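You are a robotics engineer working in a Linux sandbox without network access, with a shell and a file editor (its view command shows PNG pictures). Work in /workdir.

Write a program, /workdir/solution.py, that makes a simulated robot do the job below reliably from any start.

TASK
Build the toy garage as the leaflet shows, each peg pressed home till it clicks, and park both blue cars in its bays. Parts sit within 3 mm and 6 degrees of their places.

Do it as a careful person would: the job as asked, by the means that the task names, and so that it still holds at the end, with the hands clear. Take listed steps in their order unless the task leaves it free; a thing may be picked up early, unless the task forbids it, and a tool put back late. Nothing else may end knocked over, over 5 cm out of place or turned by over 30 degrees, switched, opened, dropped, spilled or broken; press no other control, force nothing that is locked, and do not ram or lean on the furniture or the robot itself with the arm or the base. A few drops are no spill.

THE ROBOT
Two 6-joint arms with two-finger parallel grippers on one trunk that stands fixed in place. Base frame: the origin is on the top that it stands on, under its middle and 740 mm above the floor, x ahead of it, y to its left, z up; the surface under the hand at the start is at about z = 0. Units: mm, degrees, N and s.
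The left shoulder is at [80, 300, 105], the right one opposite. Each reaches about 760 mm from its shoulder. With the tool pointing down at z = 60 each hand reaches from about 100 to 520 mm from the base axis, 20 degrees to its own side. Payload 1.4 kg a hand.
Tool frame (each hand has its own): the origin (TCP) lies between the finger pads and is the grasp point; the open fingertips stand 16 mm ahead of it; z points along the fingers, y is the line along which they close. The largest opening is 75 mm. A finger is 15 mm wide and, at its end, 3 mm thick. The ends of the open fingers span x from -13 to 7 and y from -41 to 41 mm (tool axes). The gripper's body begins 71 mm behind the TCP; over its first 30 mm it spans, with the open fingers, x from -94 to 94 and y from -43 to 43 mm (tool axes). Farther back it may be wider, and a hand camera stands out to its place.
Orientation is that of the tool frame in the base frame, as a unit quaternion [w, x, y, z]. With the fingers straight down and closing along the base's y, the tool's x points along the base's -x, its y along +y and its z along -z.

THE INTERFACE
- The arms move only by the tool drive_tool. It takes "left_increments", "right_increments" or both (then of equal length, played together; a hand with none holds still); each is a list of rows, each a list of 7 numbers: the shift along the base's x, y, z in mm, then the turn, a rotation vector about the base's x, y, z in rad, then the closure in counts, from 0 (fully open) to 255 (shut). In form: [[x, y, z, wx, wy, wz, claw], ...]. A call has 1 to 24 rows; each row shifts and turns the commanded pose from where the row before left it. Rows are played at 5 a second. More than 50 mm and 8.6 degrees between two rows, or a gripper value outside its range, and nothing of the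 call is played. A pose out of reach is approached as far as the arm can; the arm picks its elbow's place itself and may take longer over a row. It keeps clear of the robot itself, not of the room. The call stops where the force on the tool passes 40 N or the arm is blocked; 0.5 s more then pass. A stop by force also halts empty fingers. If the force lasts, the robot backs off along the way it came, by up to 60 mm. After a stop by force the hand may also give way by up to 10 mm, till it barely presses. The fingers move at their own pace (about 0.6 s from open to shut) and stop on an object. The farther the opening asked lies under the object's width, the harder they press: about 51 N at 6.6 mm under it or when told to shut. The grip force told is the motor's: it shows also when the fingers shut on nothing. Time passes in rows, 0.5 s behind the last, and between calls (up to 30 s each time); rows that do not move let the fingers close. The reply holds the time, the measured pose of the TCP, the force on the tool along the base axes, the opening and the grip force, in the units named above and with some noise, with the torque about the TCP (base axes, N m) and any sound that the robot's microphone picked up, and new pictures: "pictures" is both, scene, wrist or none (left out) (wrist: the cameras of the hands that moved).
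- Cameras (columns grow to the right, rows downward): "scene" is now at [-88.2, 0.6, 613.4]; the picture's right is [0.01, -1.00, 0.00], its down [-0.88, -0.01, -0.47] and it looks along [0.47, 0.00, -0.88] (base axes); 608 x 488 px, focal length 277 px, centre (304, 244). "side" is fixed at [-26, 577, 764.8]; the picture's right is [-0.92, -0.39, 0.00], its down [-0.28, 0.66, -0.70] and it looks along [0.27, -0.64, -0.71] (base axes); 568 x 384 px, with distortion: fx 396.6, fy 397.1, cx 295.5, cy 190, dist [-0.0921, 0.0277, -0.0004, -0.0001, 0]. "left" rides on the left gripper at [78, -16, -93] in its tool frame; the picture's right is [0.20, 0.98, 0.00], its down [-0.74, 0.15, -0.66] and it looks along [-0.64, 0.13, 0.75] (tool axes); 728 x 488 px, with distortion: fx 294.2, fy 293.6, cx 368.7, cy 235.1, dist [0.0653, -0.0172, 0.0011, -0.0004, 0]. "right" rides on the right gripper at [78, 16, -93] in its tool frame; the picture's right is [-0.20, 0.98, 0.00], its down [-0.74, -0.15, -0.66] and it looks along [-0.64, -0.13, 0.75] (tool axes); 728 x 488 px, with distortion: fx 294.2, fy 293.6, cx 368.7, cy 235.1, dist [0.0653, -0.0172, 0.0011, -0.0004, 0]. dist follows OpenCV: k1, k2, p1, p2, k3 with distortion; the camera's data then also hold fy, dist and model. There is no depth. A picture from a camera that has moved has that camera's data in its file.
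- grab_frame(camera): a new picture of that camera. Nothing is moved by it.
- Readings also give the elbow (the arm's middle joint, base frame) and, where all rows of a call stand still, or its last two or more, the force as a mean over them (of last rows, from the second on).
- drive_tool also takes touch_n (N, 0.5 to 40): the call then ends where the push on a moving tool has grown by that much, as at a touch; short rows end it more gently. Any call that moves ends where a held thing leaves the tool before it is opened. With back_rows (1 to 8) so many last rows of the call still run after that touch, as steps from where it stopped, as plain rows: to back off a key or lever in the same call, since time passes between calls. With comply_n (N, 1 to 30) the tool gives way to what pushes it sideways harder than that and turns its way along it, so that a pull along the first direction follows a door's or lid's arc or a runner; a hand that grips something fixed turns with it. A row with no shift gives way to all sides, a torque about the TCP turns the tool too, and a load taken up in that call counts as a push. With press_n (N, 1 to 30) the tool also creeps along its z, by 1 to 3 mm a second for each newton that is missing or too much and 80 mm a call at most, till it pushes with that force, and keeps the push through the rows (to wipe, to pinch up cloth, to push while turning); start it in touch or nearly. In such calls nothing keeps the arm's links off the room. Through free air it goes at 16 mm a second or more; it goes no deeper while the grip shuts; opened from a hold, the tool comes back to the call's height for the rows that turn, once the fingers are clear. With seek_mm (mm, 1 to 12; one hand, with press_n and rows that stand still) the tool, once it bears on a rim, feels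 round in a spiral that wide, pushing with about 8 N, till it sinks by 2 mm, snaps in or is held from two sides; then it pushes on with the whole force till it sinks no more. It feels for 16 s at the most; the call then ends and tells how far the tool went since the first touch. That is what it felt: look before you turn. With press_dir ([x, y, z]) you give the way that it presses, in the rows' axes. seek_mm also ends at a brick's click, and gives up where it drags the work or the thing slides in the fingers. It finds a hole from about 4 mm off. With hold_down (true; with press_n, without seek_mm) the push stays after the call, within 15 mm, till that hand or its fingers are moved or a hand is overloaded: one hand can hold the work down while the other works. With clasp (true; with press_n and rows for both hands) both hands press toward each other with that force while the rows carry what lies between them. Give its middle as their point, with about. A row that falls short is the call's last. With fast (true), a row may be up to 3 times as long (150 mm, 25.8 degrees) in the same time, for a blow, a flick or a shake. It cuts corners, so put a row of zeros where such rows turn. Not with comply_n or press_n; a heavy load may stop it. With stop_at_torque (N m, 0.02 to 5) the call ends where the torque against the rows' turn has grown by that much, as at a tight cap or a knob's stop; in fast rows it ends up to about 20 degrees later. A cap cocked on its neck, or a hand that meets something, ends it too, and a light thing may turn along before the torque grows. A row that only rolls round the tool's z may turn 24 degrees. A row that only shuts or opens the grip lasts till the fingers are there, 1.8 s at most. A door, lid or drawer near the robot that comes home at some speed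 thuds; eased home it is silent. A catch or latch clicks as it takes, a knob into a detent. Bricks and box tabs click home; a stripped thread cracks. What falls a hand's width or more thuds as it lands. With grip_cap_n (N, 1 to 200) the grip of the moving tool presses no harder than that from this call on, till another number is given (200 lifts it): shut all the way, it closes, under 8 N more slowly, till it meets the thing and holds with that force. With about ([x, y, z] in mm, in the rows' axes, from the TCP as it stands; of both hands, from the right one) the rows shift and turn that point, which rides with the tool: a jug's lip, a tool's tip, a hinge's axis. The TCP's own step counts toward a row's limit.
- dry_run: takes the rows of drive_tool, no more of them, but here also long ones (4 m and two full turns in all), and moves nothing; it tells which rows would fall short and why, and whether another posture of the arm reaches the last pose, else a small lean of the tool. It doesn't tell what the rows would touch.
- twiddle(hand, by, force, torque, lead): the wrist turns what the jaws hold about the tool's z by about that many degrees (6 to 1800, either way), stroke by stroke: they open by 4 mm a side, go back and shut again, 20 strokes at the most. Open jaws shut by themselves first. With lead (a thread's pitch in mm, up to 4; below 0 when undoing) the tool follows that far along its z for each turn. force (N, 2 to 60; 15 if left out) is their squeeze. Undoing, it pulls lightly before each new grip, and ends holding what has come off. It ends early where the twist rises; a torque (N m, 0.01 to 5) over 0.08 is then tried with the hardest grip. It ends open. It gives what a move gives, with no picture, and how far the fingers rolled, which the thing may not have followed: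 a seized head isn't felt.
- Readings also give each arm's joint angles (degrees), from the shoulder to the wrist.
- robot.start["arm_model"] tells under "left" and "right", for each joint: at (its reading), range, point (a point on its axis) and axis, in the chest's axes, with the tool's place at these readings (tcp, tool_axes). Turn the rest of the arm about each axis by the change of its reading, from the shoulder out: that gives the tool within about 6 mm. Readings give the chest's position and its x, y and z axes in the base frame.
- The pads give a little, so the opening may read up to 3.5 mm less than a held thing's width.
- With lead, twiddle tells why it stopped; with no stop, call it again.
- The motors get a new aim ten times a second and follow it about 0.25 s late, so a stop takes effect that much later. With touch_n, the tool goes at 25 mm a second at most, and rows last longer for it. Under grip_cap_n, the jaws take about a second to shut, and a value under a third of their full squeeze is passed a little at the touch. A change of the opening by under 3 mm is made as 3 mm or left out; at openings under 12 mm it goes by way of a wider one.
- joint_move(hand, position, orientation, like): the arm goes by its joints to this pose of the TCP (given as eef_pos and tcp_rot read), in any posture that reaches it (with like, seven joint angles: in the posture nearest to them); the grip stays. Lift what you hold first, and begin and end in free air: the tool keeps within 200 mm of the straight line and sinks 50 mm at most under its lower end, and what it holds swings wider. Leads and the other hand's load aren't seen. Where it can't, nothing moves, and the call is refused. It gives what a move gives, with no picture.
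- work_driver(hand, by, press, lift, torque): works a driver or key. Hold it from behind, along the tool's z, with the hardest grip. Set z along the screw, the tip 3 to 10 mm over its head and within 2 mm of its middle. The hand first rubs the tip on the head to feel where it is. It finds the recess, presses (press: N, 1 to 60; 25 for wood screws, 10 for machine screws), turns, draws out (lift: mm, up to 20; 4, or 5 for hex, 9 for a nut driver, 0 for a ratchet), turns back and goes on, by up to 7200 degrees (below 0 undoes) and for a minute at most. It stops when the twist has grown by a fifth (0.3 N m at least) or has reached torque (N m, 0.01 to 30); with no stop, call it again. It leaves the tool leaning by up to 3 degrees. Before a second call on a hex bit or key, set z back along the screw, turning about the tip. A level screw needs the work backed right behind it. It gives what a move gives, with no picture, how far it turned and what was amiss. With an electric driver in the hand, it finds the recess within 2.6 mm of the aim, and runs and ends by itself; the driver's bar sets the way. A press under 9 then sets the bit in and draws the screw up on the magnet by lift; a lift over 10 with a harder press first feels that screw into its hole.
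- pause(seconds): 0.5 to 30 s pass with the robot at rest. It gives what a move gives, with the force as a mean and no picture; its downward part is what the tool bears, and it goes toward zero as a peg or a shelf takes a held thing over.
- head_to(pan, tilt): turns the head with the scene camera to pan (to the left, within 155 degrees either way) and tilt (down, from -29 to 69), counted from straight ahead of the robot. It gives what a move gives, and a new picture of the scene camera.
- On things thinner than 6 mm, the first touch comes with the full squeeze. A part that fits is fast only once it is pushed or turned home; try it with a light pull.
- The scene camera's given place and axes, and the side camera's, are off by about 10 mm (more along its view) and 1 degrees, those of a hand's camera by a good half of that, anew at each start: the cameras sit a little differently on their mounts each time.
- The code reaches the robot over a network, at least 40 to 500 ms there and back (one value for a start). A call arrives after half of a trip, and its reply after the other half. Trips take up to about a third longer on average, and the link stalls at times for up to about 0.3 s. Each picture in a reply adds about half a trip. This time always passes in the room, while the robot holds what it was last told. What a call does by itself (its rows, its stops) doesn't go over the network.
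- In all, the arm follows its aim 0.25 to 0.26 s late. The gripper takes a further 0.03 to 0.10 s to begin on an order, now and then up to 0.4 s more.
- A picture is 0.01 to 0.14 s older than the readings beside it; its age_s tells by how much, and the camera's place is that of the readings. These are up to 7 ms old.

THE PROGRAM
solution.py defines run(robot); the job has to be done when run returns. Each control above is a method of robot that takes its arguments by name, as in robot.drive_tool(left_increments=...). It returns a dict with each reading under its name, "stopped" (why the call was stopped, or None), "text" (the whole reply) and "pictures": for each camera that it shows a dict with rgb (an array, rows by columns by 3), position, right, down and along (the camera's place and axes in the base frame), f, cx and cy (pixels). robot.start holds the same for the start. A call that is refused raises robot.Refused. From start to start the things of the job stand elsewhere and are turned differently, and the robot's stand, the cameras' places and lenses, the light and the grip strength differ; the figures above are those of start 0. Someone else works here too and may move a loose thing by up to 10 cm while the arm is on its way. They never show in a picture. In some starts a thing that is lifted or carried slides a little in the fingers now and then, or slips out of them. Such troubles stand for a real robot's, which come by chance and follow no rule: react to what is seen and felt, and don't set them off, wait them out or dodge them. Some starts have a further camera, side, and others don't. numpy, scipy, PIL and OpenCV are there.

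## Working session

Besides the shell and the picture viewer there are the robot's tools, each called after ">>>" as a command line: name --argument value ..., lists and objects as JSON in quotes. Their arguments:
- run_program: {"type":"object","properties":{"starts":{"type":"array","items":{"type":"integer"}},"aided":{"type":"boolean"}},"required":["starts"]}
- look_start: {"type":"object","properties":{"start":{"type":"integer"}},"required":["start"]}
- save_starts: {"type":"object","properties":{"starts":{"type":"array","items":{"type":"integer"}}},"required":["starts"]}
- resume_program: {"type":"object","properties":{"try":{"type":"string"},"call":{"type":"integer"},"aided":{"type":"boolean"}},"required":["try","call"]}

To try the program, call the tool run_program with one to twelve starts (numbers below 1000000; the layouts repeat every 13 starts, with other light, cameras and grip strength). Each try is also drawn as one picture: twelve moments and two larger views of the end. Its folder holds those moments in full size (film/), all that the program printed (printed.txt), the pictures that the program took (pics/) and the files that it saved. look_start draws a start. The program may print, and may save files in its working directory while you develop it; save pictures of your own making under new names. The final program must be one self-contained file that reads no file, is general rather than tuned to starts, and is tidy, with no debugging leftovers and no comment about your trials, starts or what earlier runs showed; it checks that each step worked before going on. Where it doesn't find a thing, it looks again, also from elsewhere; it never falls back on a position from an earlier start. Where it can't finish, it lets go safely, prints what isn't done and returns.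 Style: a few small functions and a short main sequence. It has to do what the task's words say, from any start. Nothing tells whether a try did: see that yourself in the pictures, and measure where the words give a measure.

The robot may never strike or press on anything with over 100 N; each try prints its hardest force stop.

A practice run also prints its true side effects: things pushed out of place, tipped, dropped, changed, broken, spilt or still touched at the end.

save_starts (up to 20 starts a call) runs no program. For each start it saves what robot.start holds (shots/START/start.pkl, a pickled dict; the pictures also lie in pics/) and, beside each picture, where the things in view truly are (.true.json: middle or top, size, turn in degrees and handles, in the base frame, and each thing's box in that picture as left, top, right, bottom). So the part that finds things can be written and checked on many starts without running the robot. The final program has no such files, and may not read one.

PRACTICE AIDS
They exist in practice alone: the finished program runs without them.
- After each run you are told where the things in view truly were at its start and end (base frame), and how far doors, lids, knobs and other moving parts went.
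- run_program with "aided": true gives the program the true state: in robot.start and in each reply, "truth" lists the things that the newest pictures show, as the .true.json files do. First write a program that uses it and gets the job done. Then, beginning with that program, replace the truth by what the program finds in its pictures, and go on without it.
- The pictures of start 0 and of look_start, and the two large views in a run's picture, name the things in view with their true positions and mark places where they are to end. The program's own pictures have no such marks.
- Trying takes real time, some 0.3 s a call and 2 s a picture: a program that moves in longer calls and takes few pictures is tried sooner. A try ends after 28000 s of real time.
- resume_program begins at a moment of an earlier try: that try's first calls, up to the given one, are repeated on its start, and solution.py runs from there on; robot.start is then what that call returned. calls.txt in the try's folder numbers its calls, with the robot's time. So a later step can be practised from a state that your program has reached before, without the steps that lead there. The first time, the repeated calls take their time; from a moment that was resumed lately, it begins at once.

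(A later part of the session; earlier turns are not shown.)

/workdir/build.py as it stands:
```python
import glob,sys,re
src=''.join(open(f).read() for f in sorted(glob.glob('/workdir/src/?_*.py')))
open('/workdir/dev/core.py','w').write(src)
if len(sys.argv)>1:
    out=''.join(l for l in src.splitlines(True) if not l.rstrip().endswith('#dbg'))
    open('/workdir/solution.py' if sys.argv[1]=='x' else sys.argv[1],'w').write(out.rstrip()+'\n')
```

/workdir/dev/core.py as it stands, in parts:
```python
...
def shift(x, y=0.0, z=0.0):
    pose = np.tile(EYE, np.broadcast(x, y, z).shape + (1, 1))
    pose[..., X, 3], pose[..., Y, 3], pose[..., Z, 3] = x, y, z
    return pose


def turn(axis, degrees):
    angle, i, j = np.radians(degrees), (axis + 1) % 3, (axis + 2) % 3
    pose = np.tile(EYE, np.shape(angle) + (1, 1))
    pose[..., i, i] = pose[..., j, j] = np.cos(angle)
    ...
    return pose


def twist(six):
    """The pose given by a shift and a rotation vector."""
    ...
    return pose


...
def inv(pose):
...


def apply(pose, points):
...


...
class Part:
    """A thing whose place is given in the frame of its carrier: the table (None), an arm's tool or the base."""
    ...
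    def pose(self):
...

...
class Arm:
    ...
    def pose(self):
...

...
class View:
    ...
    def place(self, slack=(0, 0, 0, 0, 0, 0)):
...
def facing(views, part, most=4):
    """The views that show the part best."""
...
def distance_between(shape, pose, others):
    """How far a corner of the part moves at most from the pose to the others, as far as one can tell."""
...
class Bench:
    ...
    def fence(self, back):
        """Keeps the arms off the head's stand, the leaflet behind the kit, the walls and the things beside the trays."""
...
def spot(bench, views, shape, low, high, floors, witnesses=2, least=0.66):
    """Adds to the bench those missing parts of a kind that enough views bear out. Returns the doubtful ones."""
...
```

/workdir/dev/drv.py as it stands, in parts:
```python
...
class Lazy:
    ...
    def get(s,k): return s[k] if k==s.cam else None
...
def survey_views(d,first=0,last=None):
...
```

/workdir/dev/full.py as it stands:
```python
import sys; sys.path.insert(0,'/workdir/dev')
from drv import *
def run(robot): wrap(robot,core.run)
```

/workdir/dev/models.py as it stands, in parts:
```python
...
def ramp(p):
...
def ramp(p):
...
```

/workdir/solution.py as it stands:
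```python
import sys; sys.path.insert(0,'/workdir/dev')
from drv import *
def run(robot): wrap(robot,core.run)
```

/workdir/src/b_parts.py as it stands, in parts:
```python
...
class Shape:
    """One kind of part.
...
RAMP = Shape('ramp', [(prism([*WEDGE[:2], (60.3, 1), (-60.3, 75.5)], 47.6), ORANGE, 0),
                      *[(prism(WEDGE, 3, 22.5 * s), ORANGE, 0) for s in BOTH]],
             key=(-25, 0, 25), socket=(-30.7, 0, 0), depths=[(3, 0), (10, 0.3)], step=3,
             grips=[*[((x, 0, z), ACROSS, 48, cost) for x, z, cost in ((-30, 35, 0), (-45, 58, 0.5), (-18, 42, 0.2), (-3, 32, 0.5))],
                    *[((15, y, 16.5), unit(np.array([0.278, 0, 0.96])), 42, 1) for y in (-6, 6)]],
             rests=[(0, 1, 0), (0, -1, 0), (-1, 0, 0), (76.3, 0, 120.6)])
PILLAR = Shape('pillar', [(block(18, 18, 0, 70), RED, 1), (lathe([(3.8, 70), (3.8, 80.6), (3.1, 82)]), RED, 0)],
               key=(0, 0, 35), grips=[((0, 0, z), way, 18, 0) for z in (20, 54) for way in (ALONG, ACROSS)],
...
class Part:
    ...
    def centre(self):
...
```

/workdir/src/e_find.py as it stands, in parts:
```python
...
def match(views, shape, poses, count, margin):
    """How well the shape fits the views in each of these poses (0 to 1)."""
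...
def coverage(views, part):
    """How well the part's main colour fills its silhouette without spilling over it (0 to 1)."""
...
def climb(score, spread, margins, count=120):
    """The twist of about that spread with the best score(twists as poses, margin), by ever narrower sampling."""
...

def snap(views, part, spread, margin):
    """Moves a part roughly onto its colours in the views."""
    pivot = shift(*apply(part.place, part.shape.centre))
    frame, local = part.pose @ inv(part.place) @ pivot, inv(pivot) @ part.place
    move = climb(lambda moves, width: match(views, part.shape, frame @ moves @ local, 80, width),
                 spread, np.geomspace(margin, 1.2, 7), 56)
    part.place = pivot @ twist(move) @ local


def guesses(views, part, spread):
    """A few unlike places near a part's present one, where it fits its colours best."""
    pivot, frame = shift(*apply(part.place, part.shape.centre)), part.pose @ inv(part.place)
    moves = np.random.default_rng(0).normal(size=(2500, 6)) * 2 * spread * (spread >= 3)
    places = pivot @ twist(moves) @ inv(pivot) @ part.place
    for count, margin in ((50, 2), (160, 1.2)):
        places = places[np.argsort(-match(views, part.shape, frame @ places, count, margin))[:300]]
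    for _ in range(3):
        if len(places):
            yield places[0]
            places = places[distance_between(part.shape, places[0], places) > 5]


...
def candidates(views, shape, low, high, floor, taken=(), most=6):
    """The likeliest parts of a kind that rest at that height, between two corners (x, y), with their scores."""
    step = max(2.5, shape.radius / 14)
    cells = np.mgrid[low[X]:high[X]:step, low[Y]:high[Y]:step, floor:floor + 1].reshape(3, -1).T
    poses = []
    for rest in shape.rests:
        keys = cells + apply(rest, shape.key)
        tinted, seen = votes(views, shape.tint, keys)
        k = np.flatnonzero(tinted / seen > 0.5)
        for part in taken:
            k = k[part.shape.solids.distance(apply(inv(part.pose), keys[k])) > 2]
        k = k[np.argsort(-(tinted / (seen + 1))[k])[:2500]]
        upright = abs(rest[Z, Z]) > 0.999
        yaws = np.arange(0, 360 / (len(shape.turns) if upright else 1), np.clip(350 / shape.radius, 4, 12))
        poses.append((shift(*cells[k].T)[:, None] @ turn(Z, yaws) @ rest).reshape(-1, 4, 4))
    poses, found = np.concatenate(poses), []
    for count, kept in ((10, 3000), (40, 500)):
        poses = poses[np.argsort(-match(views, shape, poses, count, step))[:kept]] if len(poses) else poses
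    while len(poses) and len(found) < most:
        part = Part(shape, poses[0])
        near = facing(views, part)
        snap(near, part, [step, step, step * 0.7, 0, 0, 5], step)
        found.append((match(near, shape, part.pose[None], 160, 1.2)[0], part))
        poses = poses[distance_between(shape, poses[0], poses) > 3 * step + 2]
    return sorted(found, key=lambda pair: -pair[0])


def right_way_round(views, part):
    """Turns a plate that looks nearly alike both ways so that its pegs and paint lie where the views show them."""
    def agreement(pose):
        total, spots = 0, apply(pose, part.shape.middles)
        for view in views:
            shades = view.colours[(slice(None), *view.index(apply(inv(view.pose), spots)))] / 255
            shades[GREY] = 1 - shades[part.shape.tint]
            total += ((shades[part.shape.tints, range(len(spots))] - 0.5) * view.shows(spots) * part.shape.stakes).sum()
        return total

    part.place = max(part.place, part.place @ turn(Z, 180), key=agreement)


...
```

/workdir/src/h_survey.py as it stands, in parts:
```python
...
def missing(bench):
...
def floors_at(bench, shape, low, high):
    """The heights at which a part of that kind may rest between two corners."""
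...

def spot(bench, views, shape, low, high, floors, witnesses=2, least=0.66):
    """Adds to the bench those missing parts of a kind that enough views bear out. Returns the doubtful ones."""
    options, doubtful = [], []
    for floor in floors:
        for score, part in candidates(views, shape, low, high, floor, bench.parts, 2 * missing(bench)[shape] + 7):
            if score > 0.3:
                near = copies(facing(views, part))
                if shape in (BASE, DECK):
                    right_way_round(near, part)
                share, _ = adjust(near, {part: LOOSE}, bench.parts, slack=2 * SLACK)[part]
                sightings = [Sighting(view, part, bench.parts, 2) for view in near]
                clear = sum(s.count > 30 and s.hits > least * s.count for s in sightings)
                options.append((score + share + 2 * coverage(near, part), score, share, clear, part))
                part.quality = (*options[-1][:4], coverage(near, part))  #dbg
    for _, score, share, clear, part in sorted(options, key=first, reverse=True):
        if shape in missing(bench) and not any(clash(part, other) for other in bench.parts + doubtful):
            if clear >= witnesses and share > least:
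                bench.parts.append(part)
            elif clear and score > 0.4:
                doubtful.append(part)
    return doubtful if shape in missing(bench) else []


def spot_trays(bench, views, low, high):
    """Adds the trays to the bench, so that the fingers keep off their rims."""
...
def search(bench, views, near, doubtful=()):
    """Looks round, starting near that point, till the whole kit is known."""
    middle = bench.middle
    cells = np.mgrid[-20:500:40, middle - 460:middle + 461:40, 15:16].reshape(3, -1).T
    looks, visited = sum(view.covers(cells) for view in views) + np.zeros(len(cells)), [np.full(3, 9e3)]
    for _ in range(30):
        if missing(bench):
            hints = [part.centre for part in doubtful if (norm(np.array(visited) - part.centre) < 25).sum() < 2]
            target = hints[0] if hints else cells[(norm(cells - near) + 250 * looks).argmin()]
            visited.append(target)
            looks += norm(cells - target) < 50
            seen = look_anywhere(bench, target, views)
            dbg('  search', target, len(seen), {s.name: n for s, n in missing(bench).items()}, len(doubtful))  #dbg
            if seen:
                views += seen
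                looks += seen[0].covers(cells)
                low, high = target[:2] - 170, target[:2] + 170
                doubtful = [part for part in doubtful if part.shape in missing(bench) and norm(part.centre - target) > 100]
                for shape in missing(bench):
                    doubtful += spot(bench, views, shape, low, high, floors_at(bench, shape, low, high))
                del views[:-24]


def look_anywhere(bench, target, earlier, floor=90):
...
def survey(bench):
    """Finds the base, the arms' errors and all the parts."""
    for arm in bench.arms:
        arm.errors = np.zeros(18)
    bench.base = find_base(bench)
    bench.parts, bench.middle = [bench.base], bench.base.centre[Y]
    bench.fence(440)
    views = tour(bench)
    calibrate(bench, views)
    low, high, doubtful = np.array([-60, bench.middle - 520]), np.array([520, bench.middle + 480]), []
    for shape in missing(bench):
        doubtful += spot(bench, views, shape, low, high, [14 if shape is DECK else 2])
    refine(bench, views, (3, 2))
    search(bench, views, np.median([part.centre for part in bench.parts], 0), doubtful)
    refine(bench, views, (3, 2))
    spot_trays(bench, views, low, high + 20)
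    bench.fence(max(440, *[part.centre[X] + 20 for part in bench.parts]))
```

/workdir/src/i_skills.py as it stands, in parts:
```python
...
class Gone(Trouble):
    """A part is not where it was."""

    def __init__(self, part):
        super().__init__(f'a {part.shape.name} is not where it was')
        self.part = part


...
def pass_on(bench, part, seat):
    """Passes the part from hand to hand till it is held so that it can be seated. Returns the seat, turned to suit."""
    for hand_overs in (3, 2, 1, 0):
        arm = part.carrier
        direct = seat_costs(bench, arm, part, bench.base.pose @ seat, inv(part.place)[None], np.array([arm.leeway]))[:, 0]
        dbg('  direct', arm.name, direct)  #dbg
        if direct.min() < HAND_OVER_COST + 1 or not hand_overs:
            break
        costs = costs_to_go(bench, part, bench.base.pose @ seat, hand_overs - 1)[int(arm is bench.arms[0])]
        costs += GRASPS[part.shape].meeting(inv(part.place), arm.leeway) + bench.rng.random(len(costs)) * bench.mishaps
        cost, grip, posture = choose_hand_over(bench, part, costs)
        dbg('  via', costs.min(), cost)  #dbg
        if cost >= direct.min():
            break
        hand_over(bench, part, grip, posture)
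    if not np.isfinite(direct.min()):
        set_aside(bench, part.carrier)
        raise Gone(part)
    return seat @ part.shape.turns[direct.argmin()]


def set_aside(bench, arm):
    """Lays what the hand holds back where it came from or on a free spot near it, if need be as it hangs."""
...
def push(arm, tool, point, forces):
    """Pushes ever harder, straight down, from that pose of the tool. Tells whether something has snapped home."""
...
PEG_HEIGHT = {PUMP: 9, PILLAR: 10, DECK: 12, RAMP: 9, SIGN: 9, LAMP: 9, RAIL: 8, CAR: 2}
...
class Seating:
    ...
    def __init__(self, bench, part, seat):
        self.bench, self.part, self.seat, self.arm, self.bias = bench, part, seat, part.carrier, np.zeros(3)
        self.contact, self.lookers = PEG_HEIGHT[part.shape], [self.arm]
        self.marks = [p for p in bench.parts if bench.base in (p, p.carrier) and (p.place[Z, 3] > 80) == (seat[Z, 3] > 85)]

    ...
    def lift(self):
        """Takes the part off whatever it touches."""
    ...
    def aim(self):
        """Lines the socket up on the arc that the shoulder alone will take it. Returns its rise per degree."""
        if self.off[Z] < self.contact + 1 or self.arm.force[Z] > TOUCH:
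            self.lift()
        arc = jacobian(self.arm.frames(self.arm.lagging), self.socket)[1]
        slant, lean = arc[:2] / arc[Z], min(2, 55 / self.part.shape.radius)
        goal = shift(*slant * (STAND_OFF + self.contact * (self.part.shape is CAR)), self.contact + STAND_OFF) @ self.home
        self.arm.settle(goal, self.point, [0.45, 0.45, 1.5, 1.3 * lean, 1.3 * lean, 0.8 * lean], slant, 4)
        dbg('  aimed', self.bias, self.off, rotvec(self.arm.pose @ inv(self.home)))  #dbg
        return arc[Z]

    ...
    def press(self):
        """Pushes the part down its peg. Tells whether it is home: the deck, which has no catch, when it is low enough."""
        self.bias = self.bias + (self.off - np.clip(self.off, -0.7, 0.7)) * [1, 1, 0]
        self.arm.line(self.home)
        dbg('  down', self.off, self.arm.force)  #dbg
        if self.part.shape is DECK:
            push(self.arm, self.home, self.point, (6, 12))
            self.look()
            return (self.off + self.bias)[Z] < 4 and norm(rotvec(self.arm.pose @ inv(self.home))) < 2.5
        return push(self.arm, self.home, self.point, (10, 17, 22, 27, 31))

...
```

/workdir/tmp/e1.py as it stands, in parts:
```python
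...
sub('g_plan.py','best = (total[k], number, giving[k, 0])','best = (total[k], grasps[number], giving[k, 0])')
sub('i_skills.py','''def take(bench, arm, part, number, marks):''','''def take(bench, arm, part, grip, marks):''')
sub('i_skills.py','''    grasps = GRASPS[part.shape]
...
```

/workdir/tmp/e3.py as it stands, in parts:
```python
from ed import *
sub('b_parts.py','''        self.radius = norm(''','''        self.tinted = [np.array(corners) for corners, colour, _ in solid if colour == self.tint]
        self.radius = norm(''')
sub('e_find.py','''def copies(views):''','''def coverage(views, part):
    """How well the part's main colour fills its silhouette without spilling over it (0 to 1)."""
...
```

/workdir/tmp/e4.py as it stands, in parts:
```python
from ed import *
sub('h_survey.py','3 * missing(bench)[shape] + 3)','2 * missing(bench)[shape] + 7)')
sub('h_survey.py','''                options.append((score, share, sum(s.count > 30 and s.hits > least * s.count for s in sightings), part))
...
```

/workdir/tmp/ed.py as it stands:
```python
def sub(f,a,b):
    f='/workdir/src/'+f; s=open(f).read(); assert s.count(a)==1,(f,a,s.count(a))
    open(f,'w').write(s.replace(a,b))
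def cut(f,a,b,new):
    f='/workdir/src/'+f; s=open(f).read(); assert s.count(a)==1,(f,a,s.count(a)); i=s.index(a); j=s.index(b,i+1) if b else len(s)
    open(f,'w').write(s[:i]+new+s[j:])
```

```bash
cd /workdir/dev && grep -c "held thing left" ../runs/02[34]*/out.txt | cut -d: -f2 | tr '\n' ' '; cat > y7.py <<'E'
# leaning parts: tilt the world about a part and try to find it
from drv import *
core.dbg=lambda *a:None
r=np.random.default_rng(1); tot={}
for d in sys.argv[1:]:
    bench,views,log=survey_views(d); old=list(bench.parts); out=[]
    for p in [next(p for p in old if p.shape is s) for s in (PUMP,PILLAR,RAMP,SIGN,LAMP,CAR,RAIL)]:
        for a in bench.arms: a.drift=EYE
        for v in views: v.place()
        V=facing(views,p,3)
        for tilt in (0,12,25):
            az=turn(Z,r.uniform(0,360)); M=shift(*p.centre)@az@turn(X,tilt)@inv(az)@shift(*-p.centre)
            M=shift(0,0,p.lowest-apply(M@p.pose,p.shape.corners)[:,2].min())@M
            for a in bench.arms: a.drift=M
            for v in V: v.place()
            bench.parts=[Part(o.shape,M@o.pose) for o in old if o is not p and o.shape not in TRAYS]; n=len(bench.parts); t=time.time()
            c=apply(M,p.centre)[:2]; kw=dict(tipped=True) if os.environ.get('T') else {}
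            db=spot(bench,V,p.shape,c-60,c+60,[2],**kw)
            e=distance_between(p.shape,bench.parts[-1].pose,(M@p.pose)[None])[0] if len(bench.parts)>n else None
            k='miss' if e is None else 'ok' if e<5 else 'bad'; tot[tilt,k]=tot.get((tilt,k),0)+1
            out.append((p.shape.name[:3] if not tilt else '')+(' -' if e is None else f' {e:.0f}')+('?' if db else ''))
    print(d,' '.join(out),round(time.time()-t,1),flush=True)
print(sorted(tot.items()))
E
(python y7.py 024_start26 024_start28 024_start29 024_start32 > ../tmp/o1.txt 2>&1 &) ; python y7.py 023_start14 023_start16 023_start22 023_start24; sleep 5; cat ../tmp/o1.txt
```

```text
0 2 0 0 0 0 0 0 0 0 2 0 0 0 2 0 0 4 2 0 023_start14 pum 1  2  8 pil 2  -  - ram 1  -  -? sig 1  -?  - lam 1  -?  - car 1  2  - rai 1  -?  - 0.9
023_start16 pum 1  2  -? pil 1  -  - ram 1  -?  -? sig 2  -?  - lam 1  -?  - car 1  -?  - rai 1  4  -? 1.0
023_start22 pum 2  2  18 pil 2  -  - ram 1  8  -? sig 1  -  - lam 1  10  - car 2  -?  - rai 1  -?  -? 1.1
023_start24 pum 1  22  4 pil 4  15  - ram 1  -?  -? sig 1  -  - lam 1  -?  - car 1  8  - rai 1  2  -? 1.0
[((0, 'ok'), 28), ((12, 'bad'), 5), ((12, 'miss'), 17), ((12, 'ok'), 6), ((25, 'bad'), 2), ((25, 'miss'), 25), ((25, 'ok'), 1)]
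024_start26 pum 1  1  -? pil 4  -  - ram 0  -?  - sig 4  -?  - lam 1  -?  - car 3  2  - rai 1  1  -? 0.8
024_start28 pum 1  1  -? pil 2  -  - ram 1  -?  - sig 1  -  - lam 1  -?  - car 2  3  - rai 1  -?  -? 1.0
024_start29 pum 1  1  -? pil 2  -?  - ram 0  11  -? sig 1  -  - lam 2  14  - car 2  3  - rai 1  2  -? 1.0
024_start32 pum 1  3  15 pil 1  -  - ram 2  -?  -? sig 1  -  - lam 1  -  - car 1  -  - rai 3  8  -? 0.9
[((0, 'ok'), 28), ((12, 'bad'), 3), ((12, 'miss'), 16), ((12, 'ok'), 9), ((25, 'bad'), 1), ((25, 'miss'), 27)]
```

```bash
cd /workdir/tmp && cat > e5.py <<'E'
from ed import *
sub('e_find.py','''def snap(views, part, spread, margin):''','''def snap(views, part, spread, margin, effort=1):''')
sub('e_find.py','''np.geomspace(margin, 1.2, 7), 56)''','''np.geomspace(margin, 1.2, 7 * effort), 56 * effort ** 2)''')
sub('e_find.py','''def right_way_round(''','''def leaning(views, part):
    """The part tipped as it best fits the views, as when it has fallen on an edge, with its score."""
    part, near, size = copy.copy(part), facing(views, part), part.shape.radius
    snap(near, part, [size / 8, size / 8, size / 8, 15, 15, 10], size / 7, 2)
    return match(near, part.shape, part.pose[None], 160, 1.2)[0], part


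def right_way_round(''')
sub('h_survey.py','witnesses=2, least=0.66):','witnesses=2, least=0.66, tipped=False):')
sub('h_survey.py','''        for score, part in candidates(views, shape, low, high, floor, bench.parts, 2 * missing(bench)[shape] + 7):
            if score > 0.3:
''','''        found = candidates(views, shape, low, high, floor, bench.parts, 2 * missing(bench)[shape] + 7)
        for k, (score, part) in enumerate(found + [leaning(views, part) for score, part in found if tipped and score > 0.15]):
            if score > 0.3:
''')
sub('h_survey.py','options.append((score + share + 2 * coverage(near, part), score,','options.append((score + share + 2 * coverage(near, part) - 0.1 * (k >= len(found)), score,')
sub('h_survey.py','floors_at(bench, shape, low, high))\n','floors_at(bench, shape, low, high), tipped=True)\n')
E
python e5.py && cd .. && python build.py && cd dev && export T=1; (python y7.py 024_start26 024_start28 024_start29 024_start32 > ../tmp/o1.txt 2>&1 &) ; python y7.py 023_start14 023_start16 023_start22 023_start24; sleep 8; cat ../tmp/o1.txt
```

```text
023_start14 pum 1  1  1 pil 2  2  2 ram 1  -?  159 sig 1  1  - lam 1  1  1 car 1  1  1 rai 1  2  2 2.5
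023_start16 pum 1  1  1 pil 1  1  1 ram 1  1  1 sig 2  2  - lam 1  1  1 car 1  5  1 rai 1  1  1 2.6
023_start22 pum 2  2  18 pil 2  2  2 ram 1  1  158 sig 1  3  1 lam 1  0  1 car 2  2  2 rai 1  1  1 2.6
023_start24 pum 1  1  1 pil 4  5  -? ram 1  1  -? sig 1  1  1 lam 1  1  1 car 1  1  1 rai 1  2  1 2.6
[((0, 'ok'), 28), ((12, 'miss'), 1), ((12, 'ok'), 27), ((25, 'bad'), 3), ((25, 'miss'), 4), ((25, 'ok'), 21)]
024_start26 pum 1  1  1 pil 4  3  3 ram 0  0  0 sig 3  1  - lam 1  1  1 car 3  2  3 rai 1  1  2 2.3
024_start28 pum 1  1  1 pil 2  2  2 ram 1  1  1 sig 1  1  1 lam 1  1  1 car 2  2  2 rai 1  2  2 2.5
024_start29 pum 1  1  1 pil 2  2  2 ram 0  4  10 sig 1  1  1 lam 2  2  2 car 2  2  2 rai 1  2  -? 2.6
024_start32 pum 1  2  1 pil 1  1  1 ram 2  1  1 sig 1  1  1 lam 1  1  - car 1  1  -? rai 3  3  3 2.5
[((0, 'ok'), 28), ((12, 'ok'), 28), ((25, 'bad'), 1), ((25, 'miss'), 4), ((25, 'ok'), 23)]
```

```bash
cd /workdir/tmp && cat > e6.py <<'E'
from ed import *
cut('e_find.py','def snap(','def guesses(','''def snap(views, part, spread, margin, effort=1):
    """A copy of the part, moved roughly onto its colours in the views, with how well it fits there."""
    views, pivot = facing(views, part), shift(*part.centre)
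    local = inv(pivot) @ part.pose
    move = climb(lambda moves, width: match(views, part.shape, pivot @ moves @ local, 80, width),
                 spread, np.geomspace(margin, 1.2, 7 * effort), 56 * effort ** 2)
    pose = pivot @ twist(move) @ local
    return match(views, part.shape, pose[None], 160, 1.2)[0], Part(part.shape, pose)


''')
sub('e_find.py','''        part = Part(shape, poses[0])
        near = facing(views, part)
        snap(near, part, [step, step, step * 0.7, 0, 0, 5], step)
        found.append((match(near, shape, part.pose[None], 160, 1.2)[0], part))
''','''        found.append(snap(views, Part(shape, poses[0]), [step, step, step * 0.7, 0, 0, 5], step))
''')
sub('e_find.py','return sorted(found, key=lambda pair: -pair[0])','return sorted(found, key=first, reverse=True)')
cut('e_find.py','def leaning(','def right_way_round(','''def rivals(views, found, fallen):
    """Other poses for parts found lying flat: leaning on an edge after a fall, and the ramp with its slope down."""
    others = [snap(views, part, np.r_[[part.shape.radius / 8] * 3, 15, 15, 10], part.shape.radius / 7, 2)
              for score, part in found if fallen and score > 0.15]
    ramps = [part for _, part in sorted(found + others, key=first)[-3:] if part.shape is RAMP]
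    return others + [snap(views, Part(RAMP, ramp.pose @ RAMP_FLIP), [3, 3, 3, 2, 2, 2], 3) for ramp in ramps]


''')
sub('h_survey.py','found + [leaning(views, part) for score, part in found if tipped and score > 0.15]','found + rivals(views, found, fallen)')
sub('h_survey.py','tipped=False','fallen=False')
sub('h_survey.py','tipped=True','fallen=True')
sub('b_parts.py','''PILLAR = Shape(''','''RAMP_FLIP = shift(69.3) @ turn(Y, 16.15) @ turn(X, 180) @ turn(Y, -16.15) @ shift(-69.3)  # swaps its slope and its foot
PILLAR = Shape(''')
# fence after each search
sub('h_survey.py','''                del views[:-24]
''','''                del views[:-24]
    bench.fence(max(440, *[part.centre[X] + 20 for part in bench.parts]))
''')
sub('h_survey.py','''    spot_trays(bench, views, low, high + 20)
    bench.fence(max(440, *[part.centre[X] + 20 for part in bench.parts]))
''','''    spot_trays(bench, views, low, high + 20)
''')
E
python e6.py && cd .. && grep -n "snap(" src/* | grep -v "^src/e_find" ; python build.py && cd dev && sed -i 's/tipped=True/fallen=True/' y7.py; export T=1; (python y7.py 024_start26 024_start28 024_start29 024_start32 > ../tmp/o1.txt 2>&1 &) ; python y7.py 023_start14 023_start16 023_start22 023_start24; sleep 8; cat ../tmp/o1.txt
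```

```text
023_start14 pum 1  1  1 pil 2  2  2 ram 1  -?  1 sig 1  1  - lam 1  1  1 car 1  1  1 rai 1  2  2 2.5
023_start16 pum 1  1  1 pil 1  1  1 ram 1  1  1 sig 2  2  - lam 1  1  1 car 1  5  1 rai 1  1  1 2.8
023_start22 pum 2  2  18 pil 2  2  2 ram 1  1  8 sig 1  3  1 lam 1  0  1 car 2  2  2 rai 1  1  1 3.0
023_start24 pum 1  1  1 pil 4  5  -? ram 1  1  -? sig 1  1  1 lam 1  1  1 car 1  1  1 rai 1  2  1 3.0
[((0, 'ok'), 28), ((12, 'miss'), 1), ((12, 'ok'), 27), ((25, 'bad'), 2), ((25, 'miss'), 4), ((25, 'ok'), 22)]
024_start26 pum 1  1  1 pil 4  3  3 ram 0  0  0 sig 3  1  - lam 1  1  1 car 3  2  3 rai 1  1  2 2.4
024_start28 pum 1  1  1 pil 2  2  2 ram 1  1  1 sig 1  1  1 lam 1  1  1 car 2  2  2 rai 1  2  2 2.7
024_start29 pum 1  1  1 pil 2  2  2 ram 0  4  10 sig 1  1  1 lam 2  2  2 car 2  2  2 rai 1  2  -? 3.0
024_start32 pum 1  2  1 pil 1  1  1 ram 2  1  1 sig 1  1  1 lam 1  1  - car 1  1  -? rai 3  3  3 3.0
[((0, 'ok'), 28), ((12, 'ok'), 28), ((25, 'bad'), 1), ((25, 'miss'), 4), ((25, 'ok'), 23)]
```

```bash
cd /workdir; for d in runs/024_start*; do awk -v d=${d##*start} '/^== checkpoint/{if(n>1)printf "%s %s:%d; ",d,k,n; n=0;k=$4} /^  down/{n++} END{print ""}' $d/out.txt; done; cat dev/pecks.py; python dev/pecks.py 024
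```

```text
31 ramp:6; 31 ramp:6; 31 ramp:6; 






import sys,re,glob
for d in sorted(glob.glob(f'/workdir/runs/{sys.argv[1]}_start*'),key=lambda d:int(d.split('start')[1])):
    out=[]; cur=None
    for l in open(d+'/out.txt'):
        if l.startswith('== checkpoint'): cur=[l.split()[3][:3],'']; out.append(cur)
        elif cur is None: continue
        elif l.startswith('hand over'): cur[1]+='H'
        elif l.startswith('  watcher'): cur[1]+='W'
        elif l.startswith('  pecked'): cur[1]+='.'
        elif l.startswith('  jiggled'): cur[1]=cur[1][:-1]+'j'
        elif l.startswith('  down'): cur[1]+='d'
        elif re.match('(the|a|no|there) ',l): cur[1]+='!'
    print(d.split('start')[1],' '.join(a+':'+b for a,b in out))
26 pum:.d pum:H.d pil:jjd pil:j.d pil:.d pil:.d dec:! dec:W.d ram:.d sig:.d lam:.d lam:.d car:. car:. rai:.d rai:Hjd
28 pum:H.d pum:H.d pil:.d pil:.d pil:j.d pil:HH.d dec:W.d ram:HH.d sig:.d lam:jd lam:.d car:. car:. rai:Hjd rai:! rai:HW.d
29 pum:H.d pum:HHH.d pil:.d pil:.d pil:HHj.d pil:HHjjd dec:W.d ram:HHj.d sig:HH.d lam:.d lam:! lam:HW.d car:. car:. rai:Hj.d rai:H.d
31 pum:H.d pum:Hj.d pil:jd pil:jd pil:.d pil:HH.d dec:HWjjd ram:HH! ram:HHW.d.d.d.d.d.d! ram:W.d.d.d.d.d.d! ram:W! ram:HH! ram:HW.d.d.d.d.d.d! ram:W! ram:H! ram:HHW.d.d.d.d.d.d!
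32 pum:.d pum:HjjWj.d pil:! pil:W.d pil:.d pil:jd pil:! pil:! pil:! pil:! pil:! pil:! pil:! pil:! pil:!
33 pum:H.d pum:H.d pil:jd pil:jd pil:jd pil:HHH.d dec:Wjd ram:j.d sig:HHjd lam:jjd lam:jd car:. car:! car:! car:! car:! car:! car:! car:! car:! car:!
34 pum:H.d pum:H.d pil:jd pil:.d pil:.d pil:HH.d dec:Wj.d ram:! ram:! ram:HH! ram:W.d sig:.d lam:.d lam:.d car:HH. car:HH. rai:H.d rai:H.d
36 pum:H! pum:HW.d pum:H.d pil:jd pil:jd pil:! pil:HHW.d pil:.d dec:W.d ram:j.d sig:.d lam:.d lam:.d car:. car:! car:! car:! car:! car:! car:! car:! car:! car:!
37 pum:HH.d pum:HH.d pil:.d pil:.d pil:.d pil:HH.d dec:H! dec:W.d ram:H.d sig:.d lam:.d lam:.d car:. car:. rai:HHjd rai:HHjjW.d
38 pum:HH.d pum:HHjjW.d pil:.d pil:jd pil:jjW.d pil:.d dec:W.d ram:jd sig:.d lam:.d lam:.d car:. car:HH. rai:jd rai:HHjd
```

```bash
cd /workdir/tmp && cat > e7.py <<'E'
from ed import *
sub('i_skills.py','''        self.contact, self.lookers = PEG_HEIGHT[part.shape], [self.arm]
''','''        self.contact, self.lookers, self.presses = PEG_HEIGHT[part.shape], [self.arm], 0
''')
sub('i_skills.py','''        return push(self.arm, self.home, self.point, (10,''','''        self.presses += 1
        return push(self.arm, self.home, self.point, (10,''')
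sub('i_skills.py','''            self.lift()
        return False
''','''            self.lift()
            if self.presses > 1:
                raise Gone(self.part, 'goes down without a click')
        return False
''')
sub('i_skills.py','''    """A part is not where it was."""

    def __init__(self, part):
        super().__init__(f'a {part.shape.name} is not where it was')
''','''    """A part is not where or how it was taken to be, and has to be looked for again."""

    def __init__(self, part, sign='is not where it was'):
        super().__init__(f'a {part.shape.name} {sign}')
''')
sub('i_skills.py','''        set_aside(bench, part.carrier)
        raise Gone(part)
''','''        raise Gone(part, 'cannot be seated as it is held')
''')
E
python e7.py && cd .. && python build.py && cd dev && (python plan.py 0 1 2 3 4 5 6 > ../tmp/o1.txt 2>&1 &) ; python plan.py 7 8 9 10 11 12 > ../tmp/o2.txt 2>&1; sleep 30; cat ../tmp/o1.txt ../tmp/o2.txt | sed 's/(w[^)]*)//g' | cut -c1-260
```

```text
0 base [257.  -7.] 45.0 pum:1r pumH:2l pil:1r pil:1r pil:2r pil:1r dec:0l ram:1l sig:1r lam:1r lam:1r car:2r car:2r rai:1r raiH:2l 40
1 base [328. 211.] -162.0 pumH:1l pumHH:1l pil:5l pil:3l pilHH:1l pilHH:1l dec:0l ram:1l sig:11l lam:3l lam:2l car:2l car:0l raiH:2l raiH:2l 44
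2 base [391. 197.] -98.0 pumH:1l pumH:1l pil:2l pil:2l pil:2l pilHH:1l dec:0l ramHH:2l sig:6l lam:2l lam:2l car:2l car:3l raiH:4l raiH:1l 44
3 base [321. 208.] -16.0 pumH:0l pumHHH:1l pil:1l pilHH:1l pilHH:1l pil:6r dec:10l ramHH:1l sigHH:1l lam:2l lam:2l car:1l car:2l raiH:1l raiH:0l 50
4 base [305. 200.] -89.0 pumH:1l pumHH:1l pil:2l pil:1l pil:4l pilHH:0l dec:0l ramHH:1l sigHHH:1l lam:1l lam:3l car:2l car:2l raiH:2l raiH:1l 49
5 base [308. 198.] -177.0 pumH:1l pumH:2l pil:3l pil:3l pil:5r pilHH:1l decH:2r ram:1l sig:6l lam:2l lam:3l carHH:2l carHHH:2l rai:2l rai:1l 41
7 base [246. 129.] -178.0 pumH:1l pumH:1l pil:5l pil:3l pil:2r pilHH:1l dec:0l ram:1l sigHH:2l lam:2l lam:4l car:2r car:1r rai:3r raiH:1l 40
8 base [287. 233.] 161.0 pumH:1l pumHH:0l pil:2l pilHH:1l pil:2l pilHH:1l dec:0l ramHH:4l sig:6l lam:2l lam:1l car:1l carH:6l raiH:1l raiH:1l 44
9 base [220. -87.] -166.0 pum:1r pumH:2l pil:1r pil:2r pil:1r pil:1r dec:1l ram:2l sig:2r lam:1r lam:2r carHH:2r carHH:2r raiHH:1r raiH:2l 42
10 base [333. 193.] 86.0 pumH:1l pumH:2l pil:2l pil:5r pil:2l pil:2r dec:0l ram:1l sig:4r lam:2l lam:3r car:2l carHH:2r raiH:3l raiH:1l 43
11 base [ 271. -195.] 82.0 pumHH:0r pumHH:0r pil:1r pil:1r pil:3r pil:12r decHH:1l ramH:0r sig:0r lam:0r lam:1r car:2r car:2r raiHH:1r raiHH:1r 48
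12 base [ 306. -194.] -149.0 pumHH:1r pumHH:1r pil:2r pil:1r pil:1r pil:1r dec:0r ram:2r sig:2r lam:2r lam:2r car:2r car:1r rai:1r raiHH:1r 42
```

```bash
cd /workdir && sleep 20; tail -1 tmp/o1.txt | sed 's/(w[^)]*)//g'; cp dev/full.py solution.py; df -h /workdir | tail -1
```

```text
6 base [290. 268.] -95.0 pum:1l pumH:1l pil:1l pil:1l pil:2l pilHH:0l dec:0l ramHH:1l sig:0l lam:1l lam:0l car:3l car:2l raiH:1l raiH:1l 41
/dev/vda        252G  6.5G   75G   8% /
```

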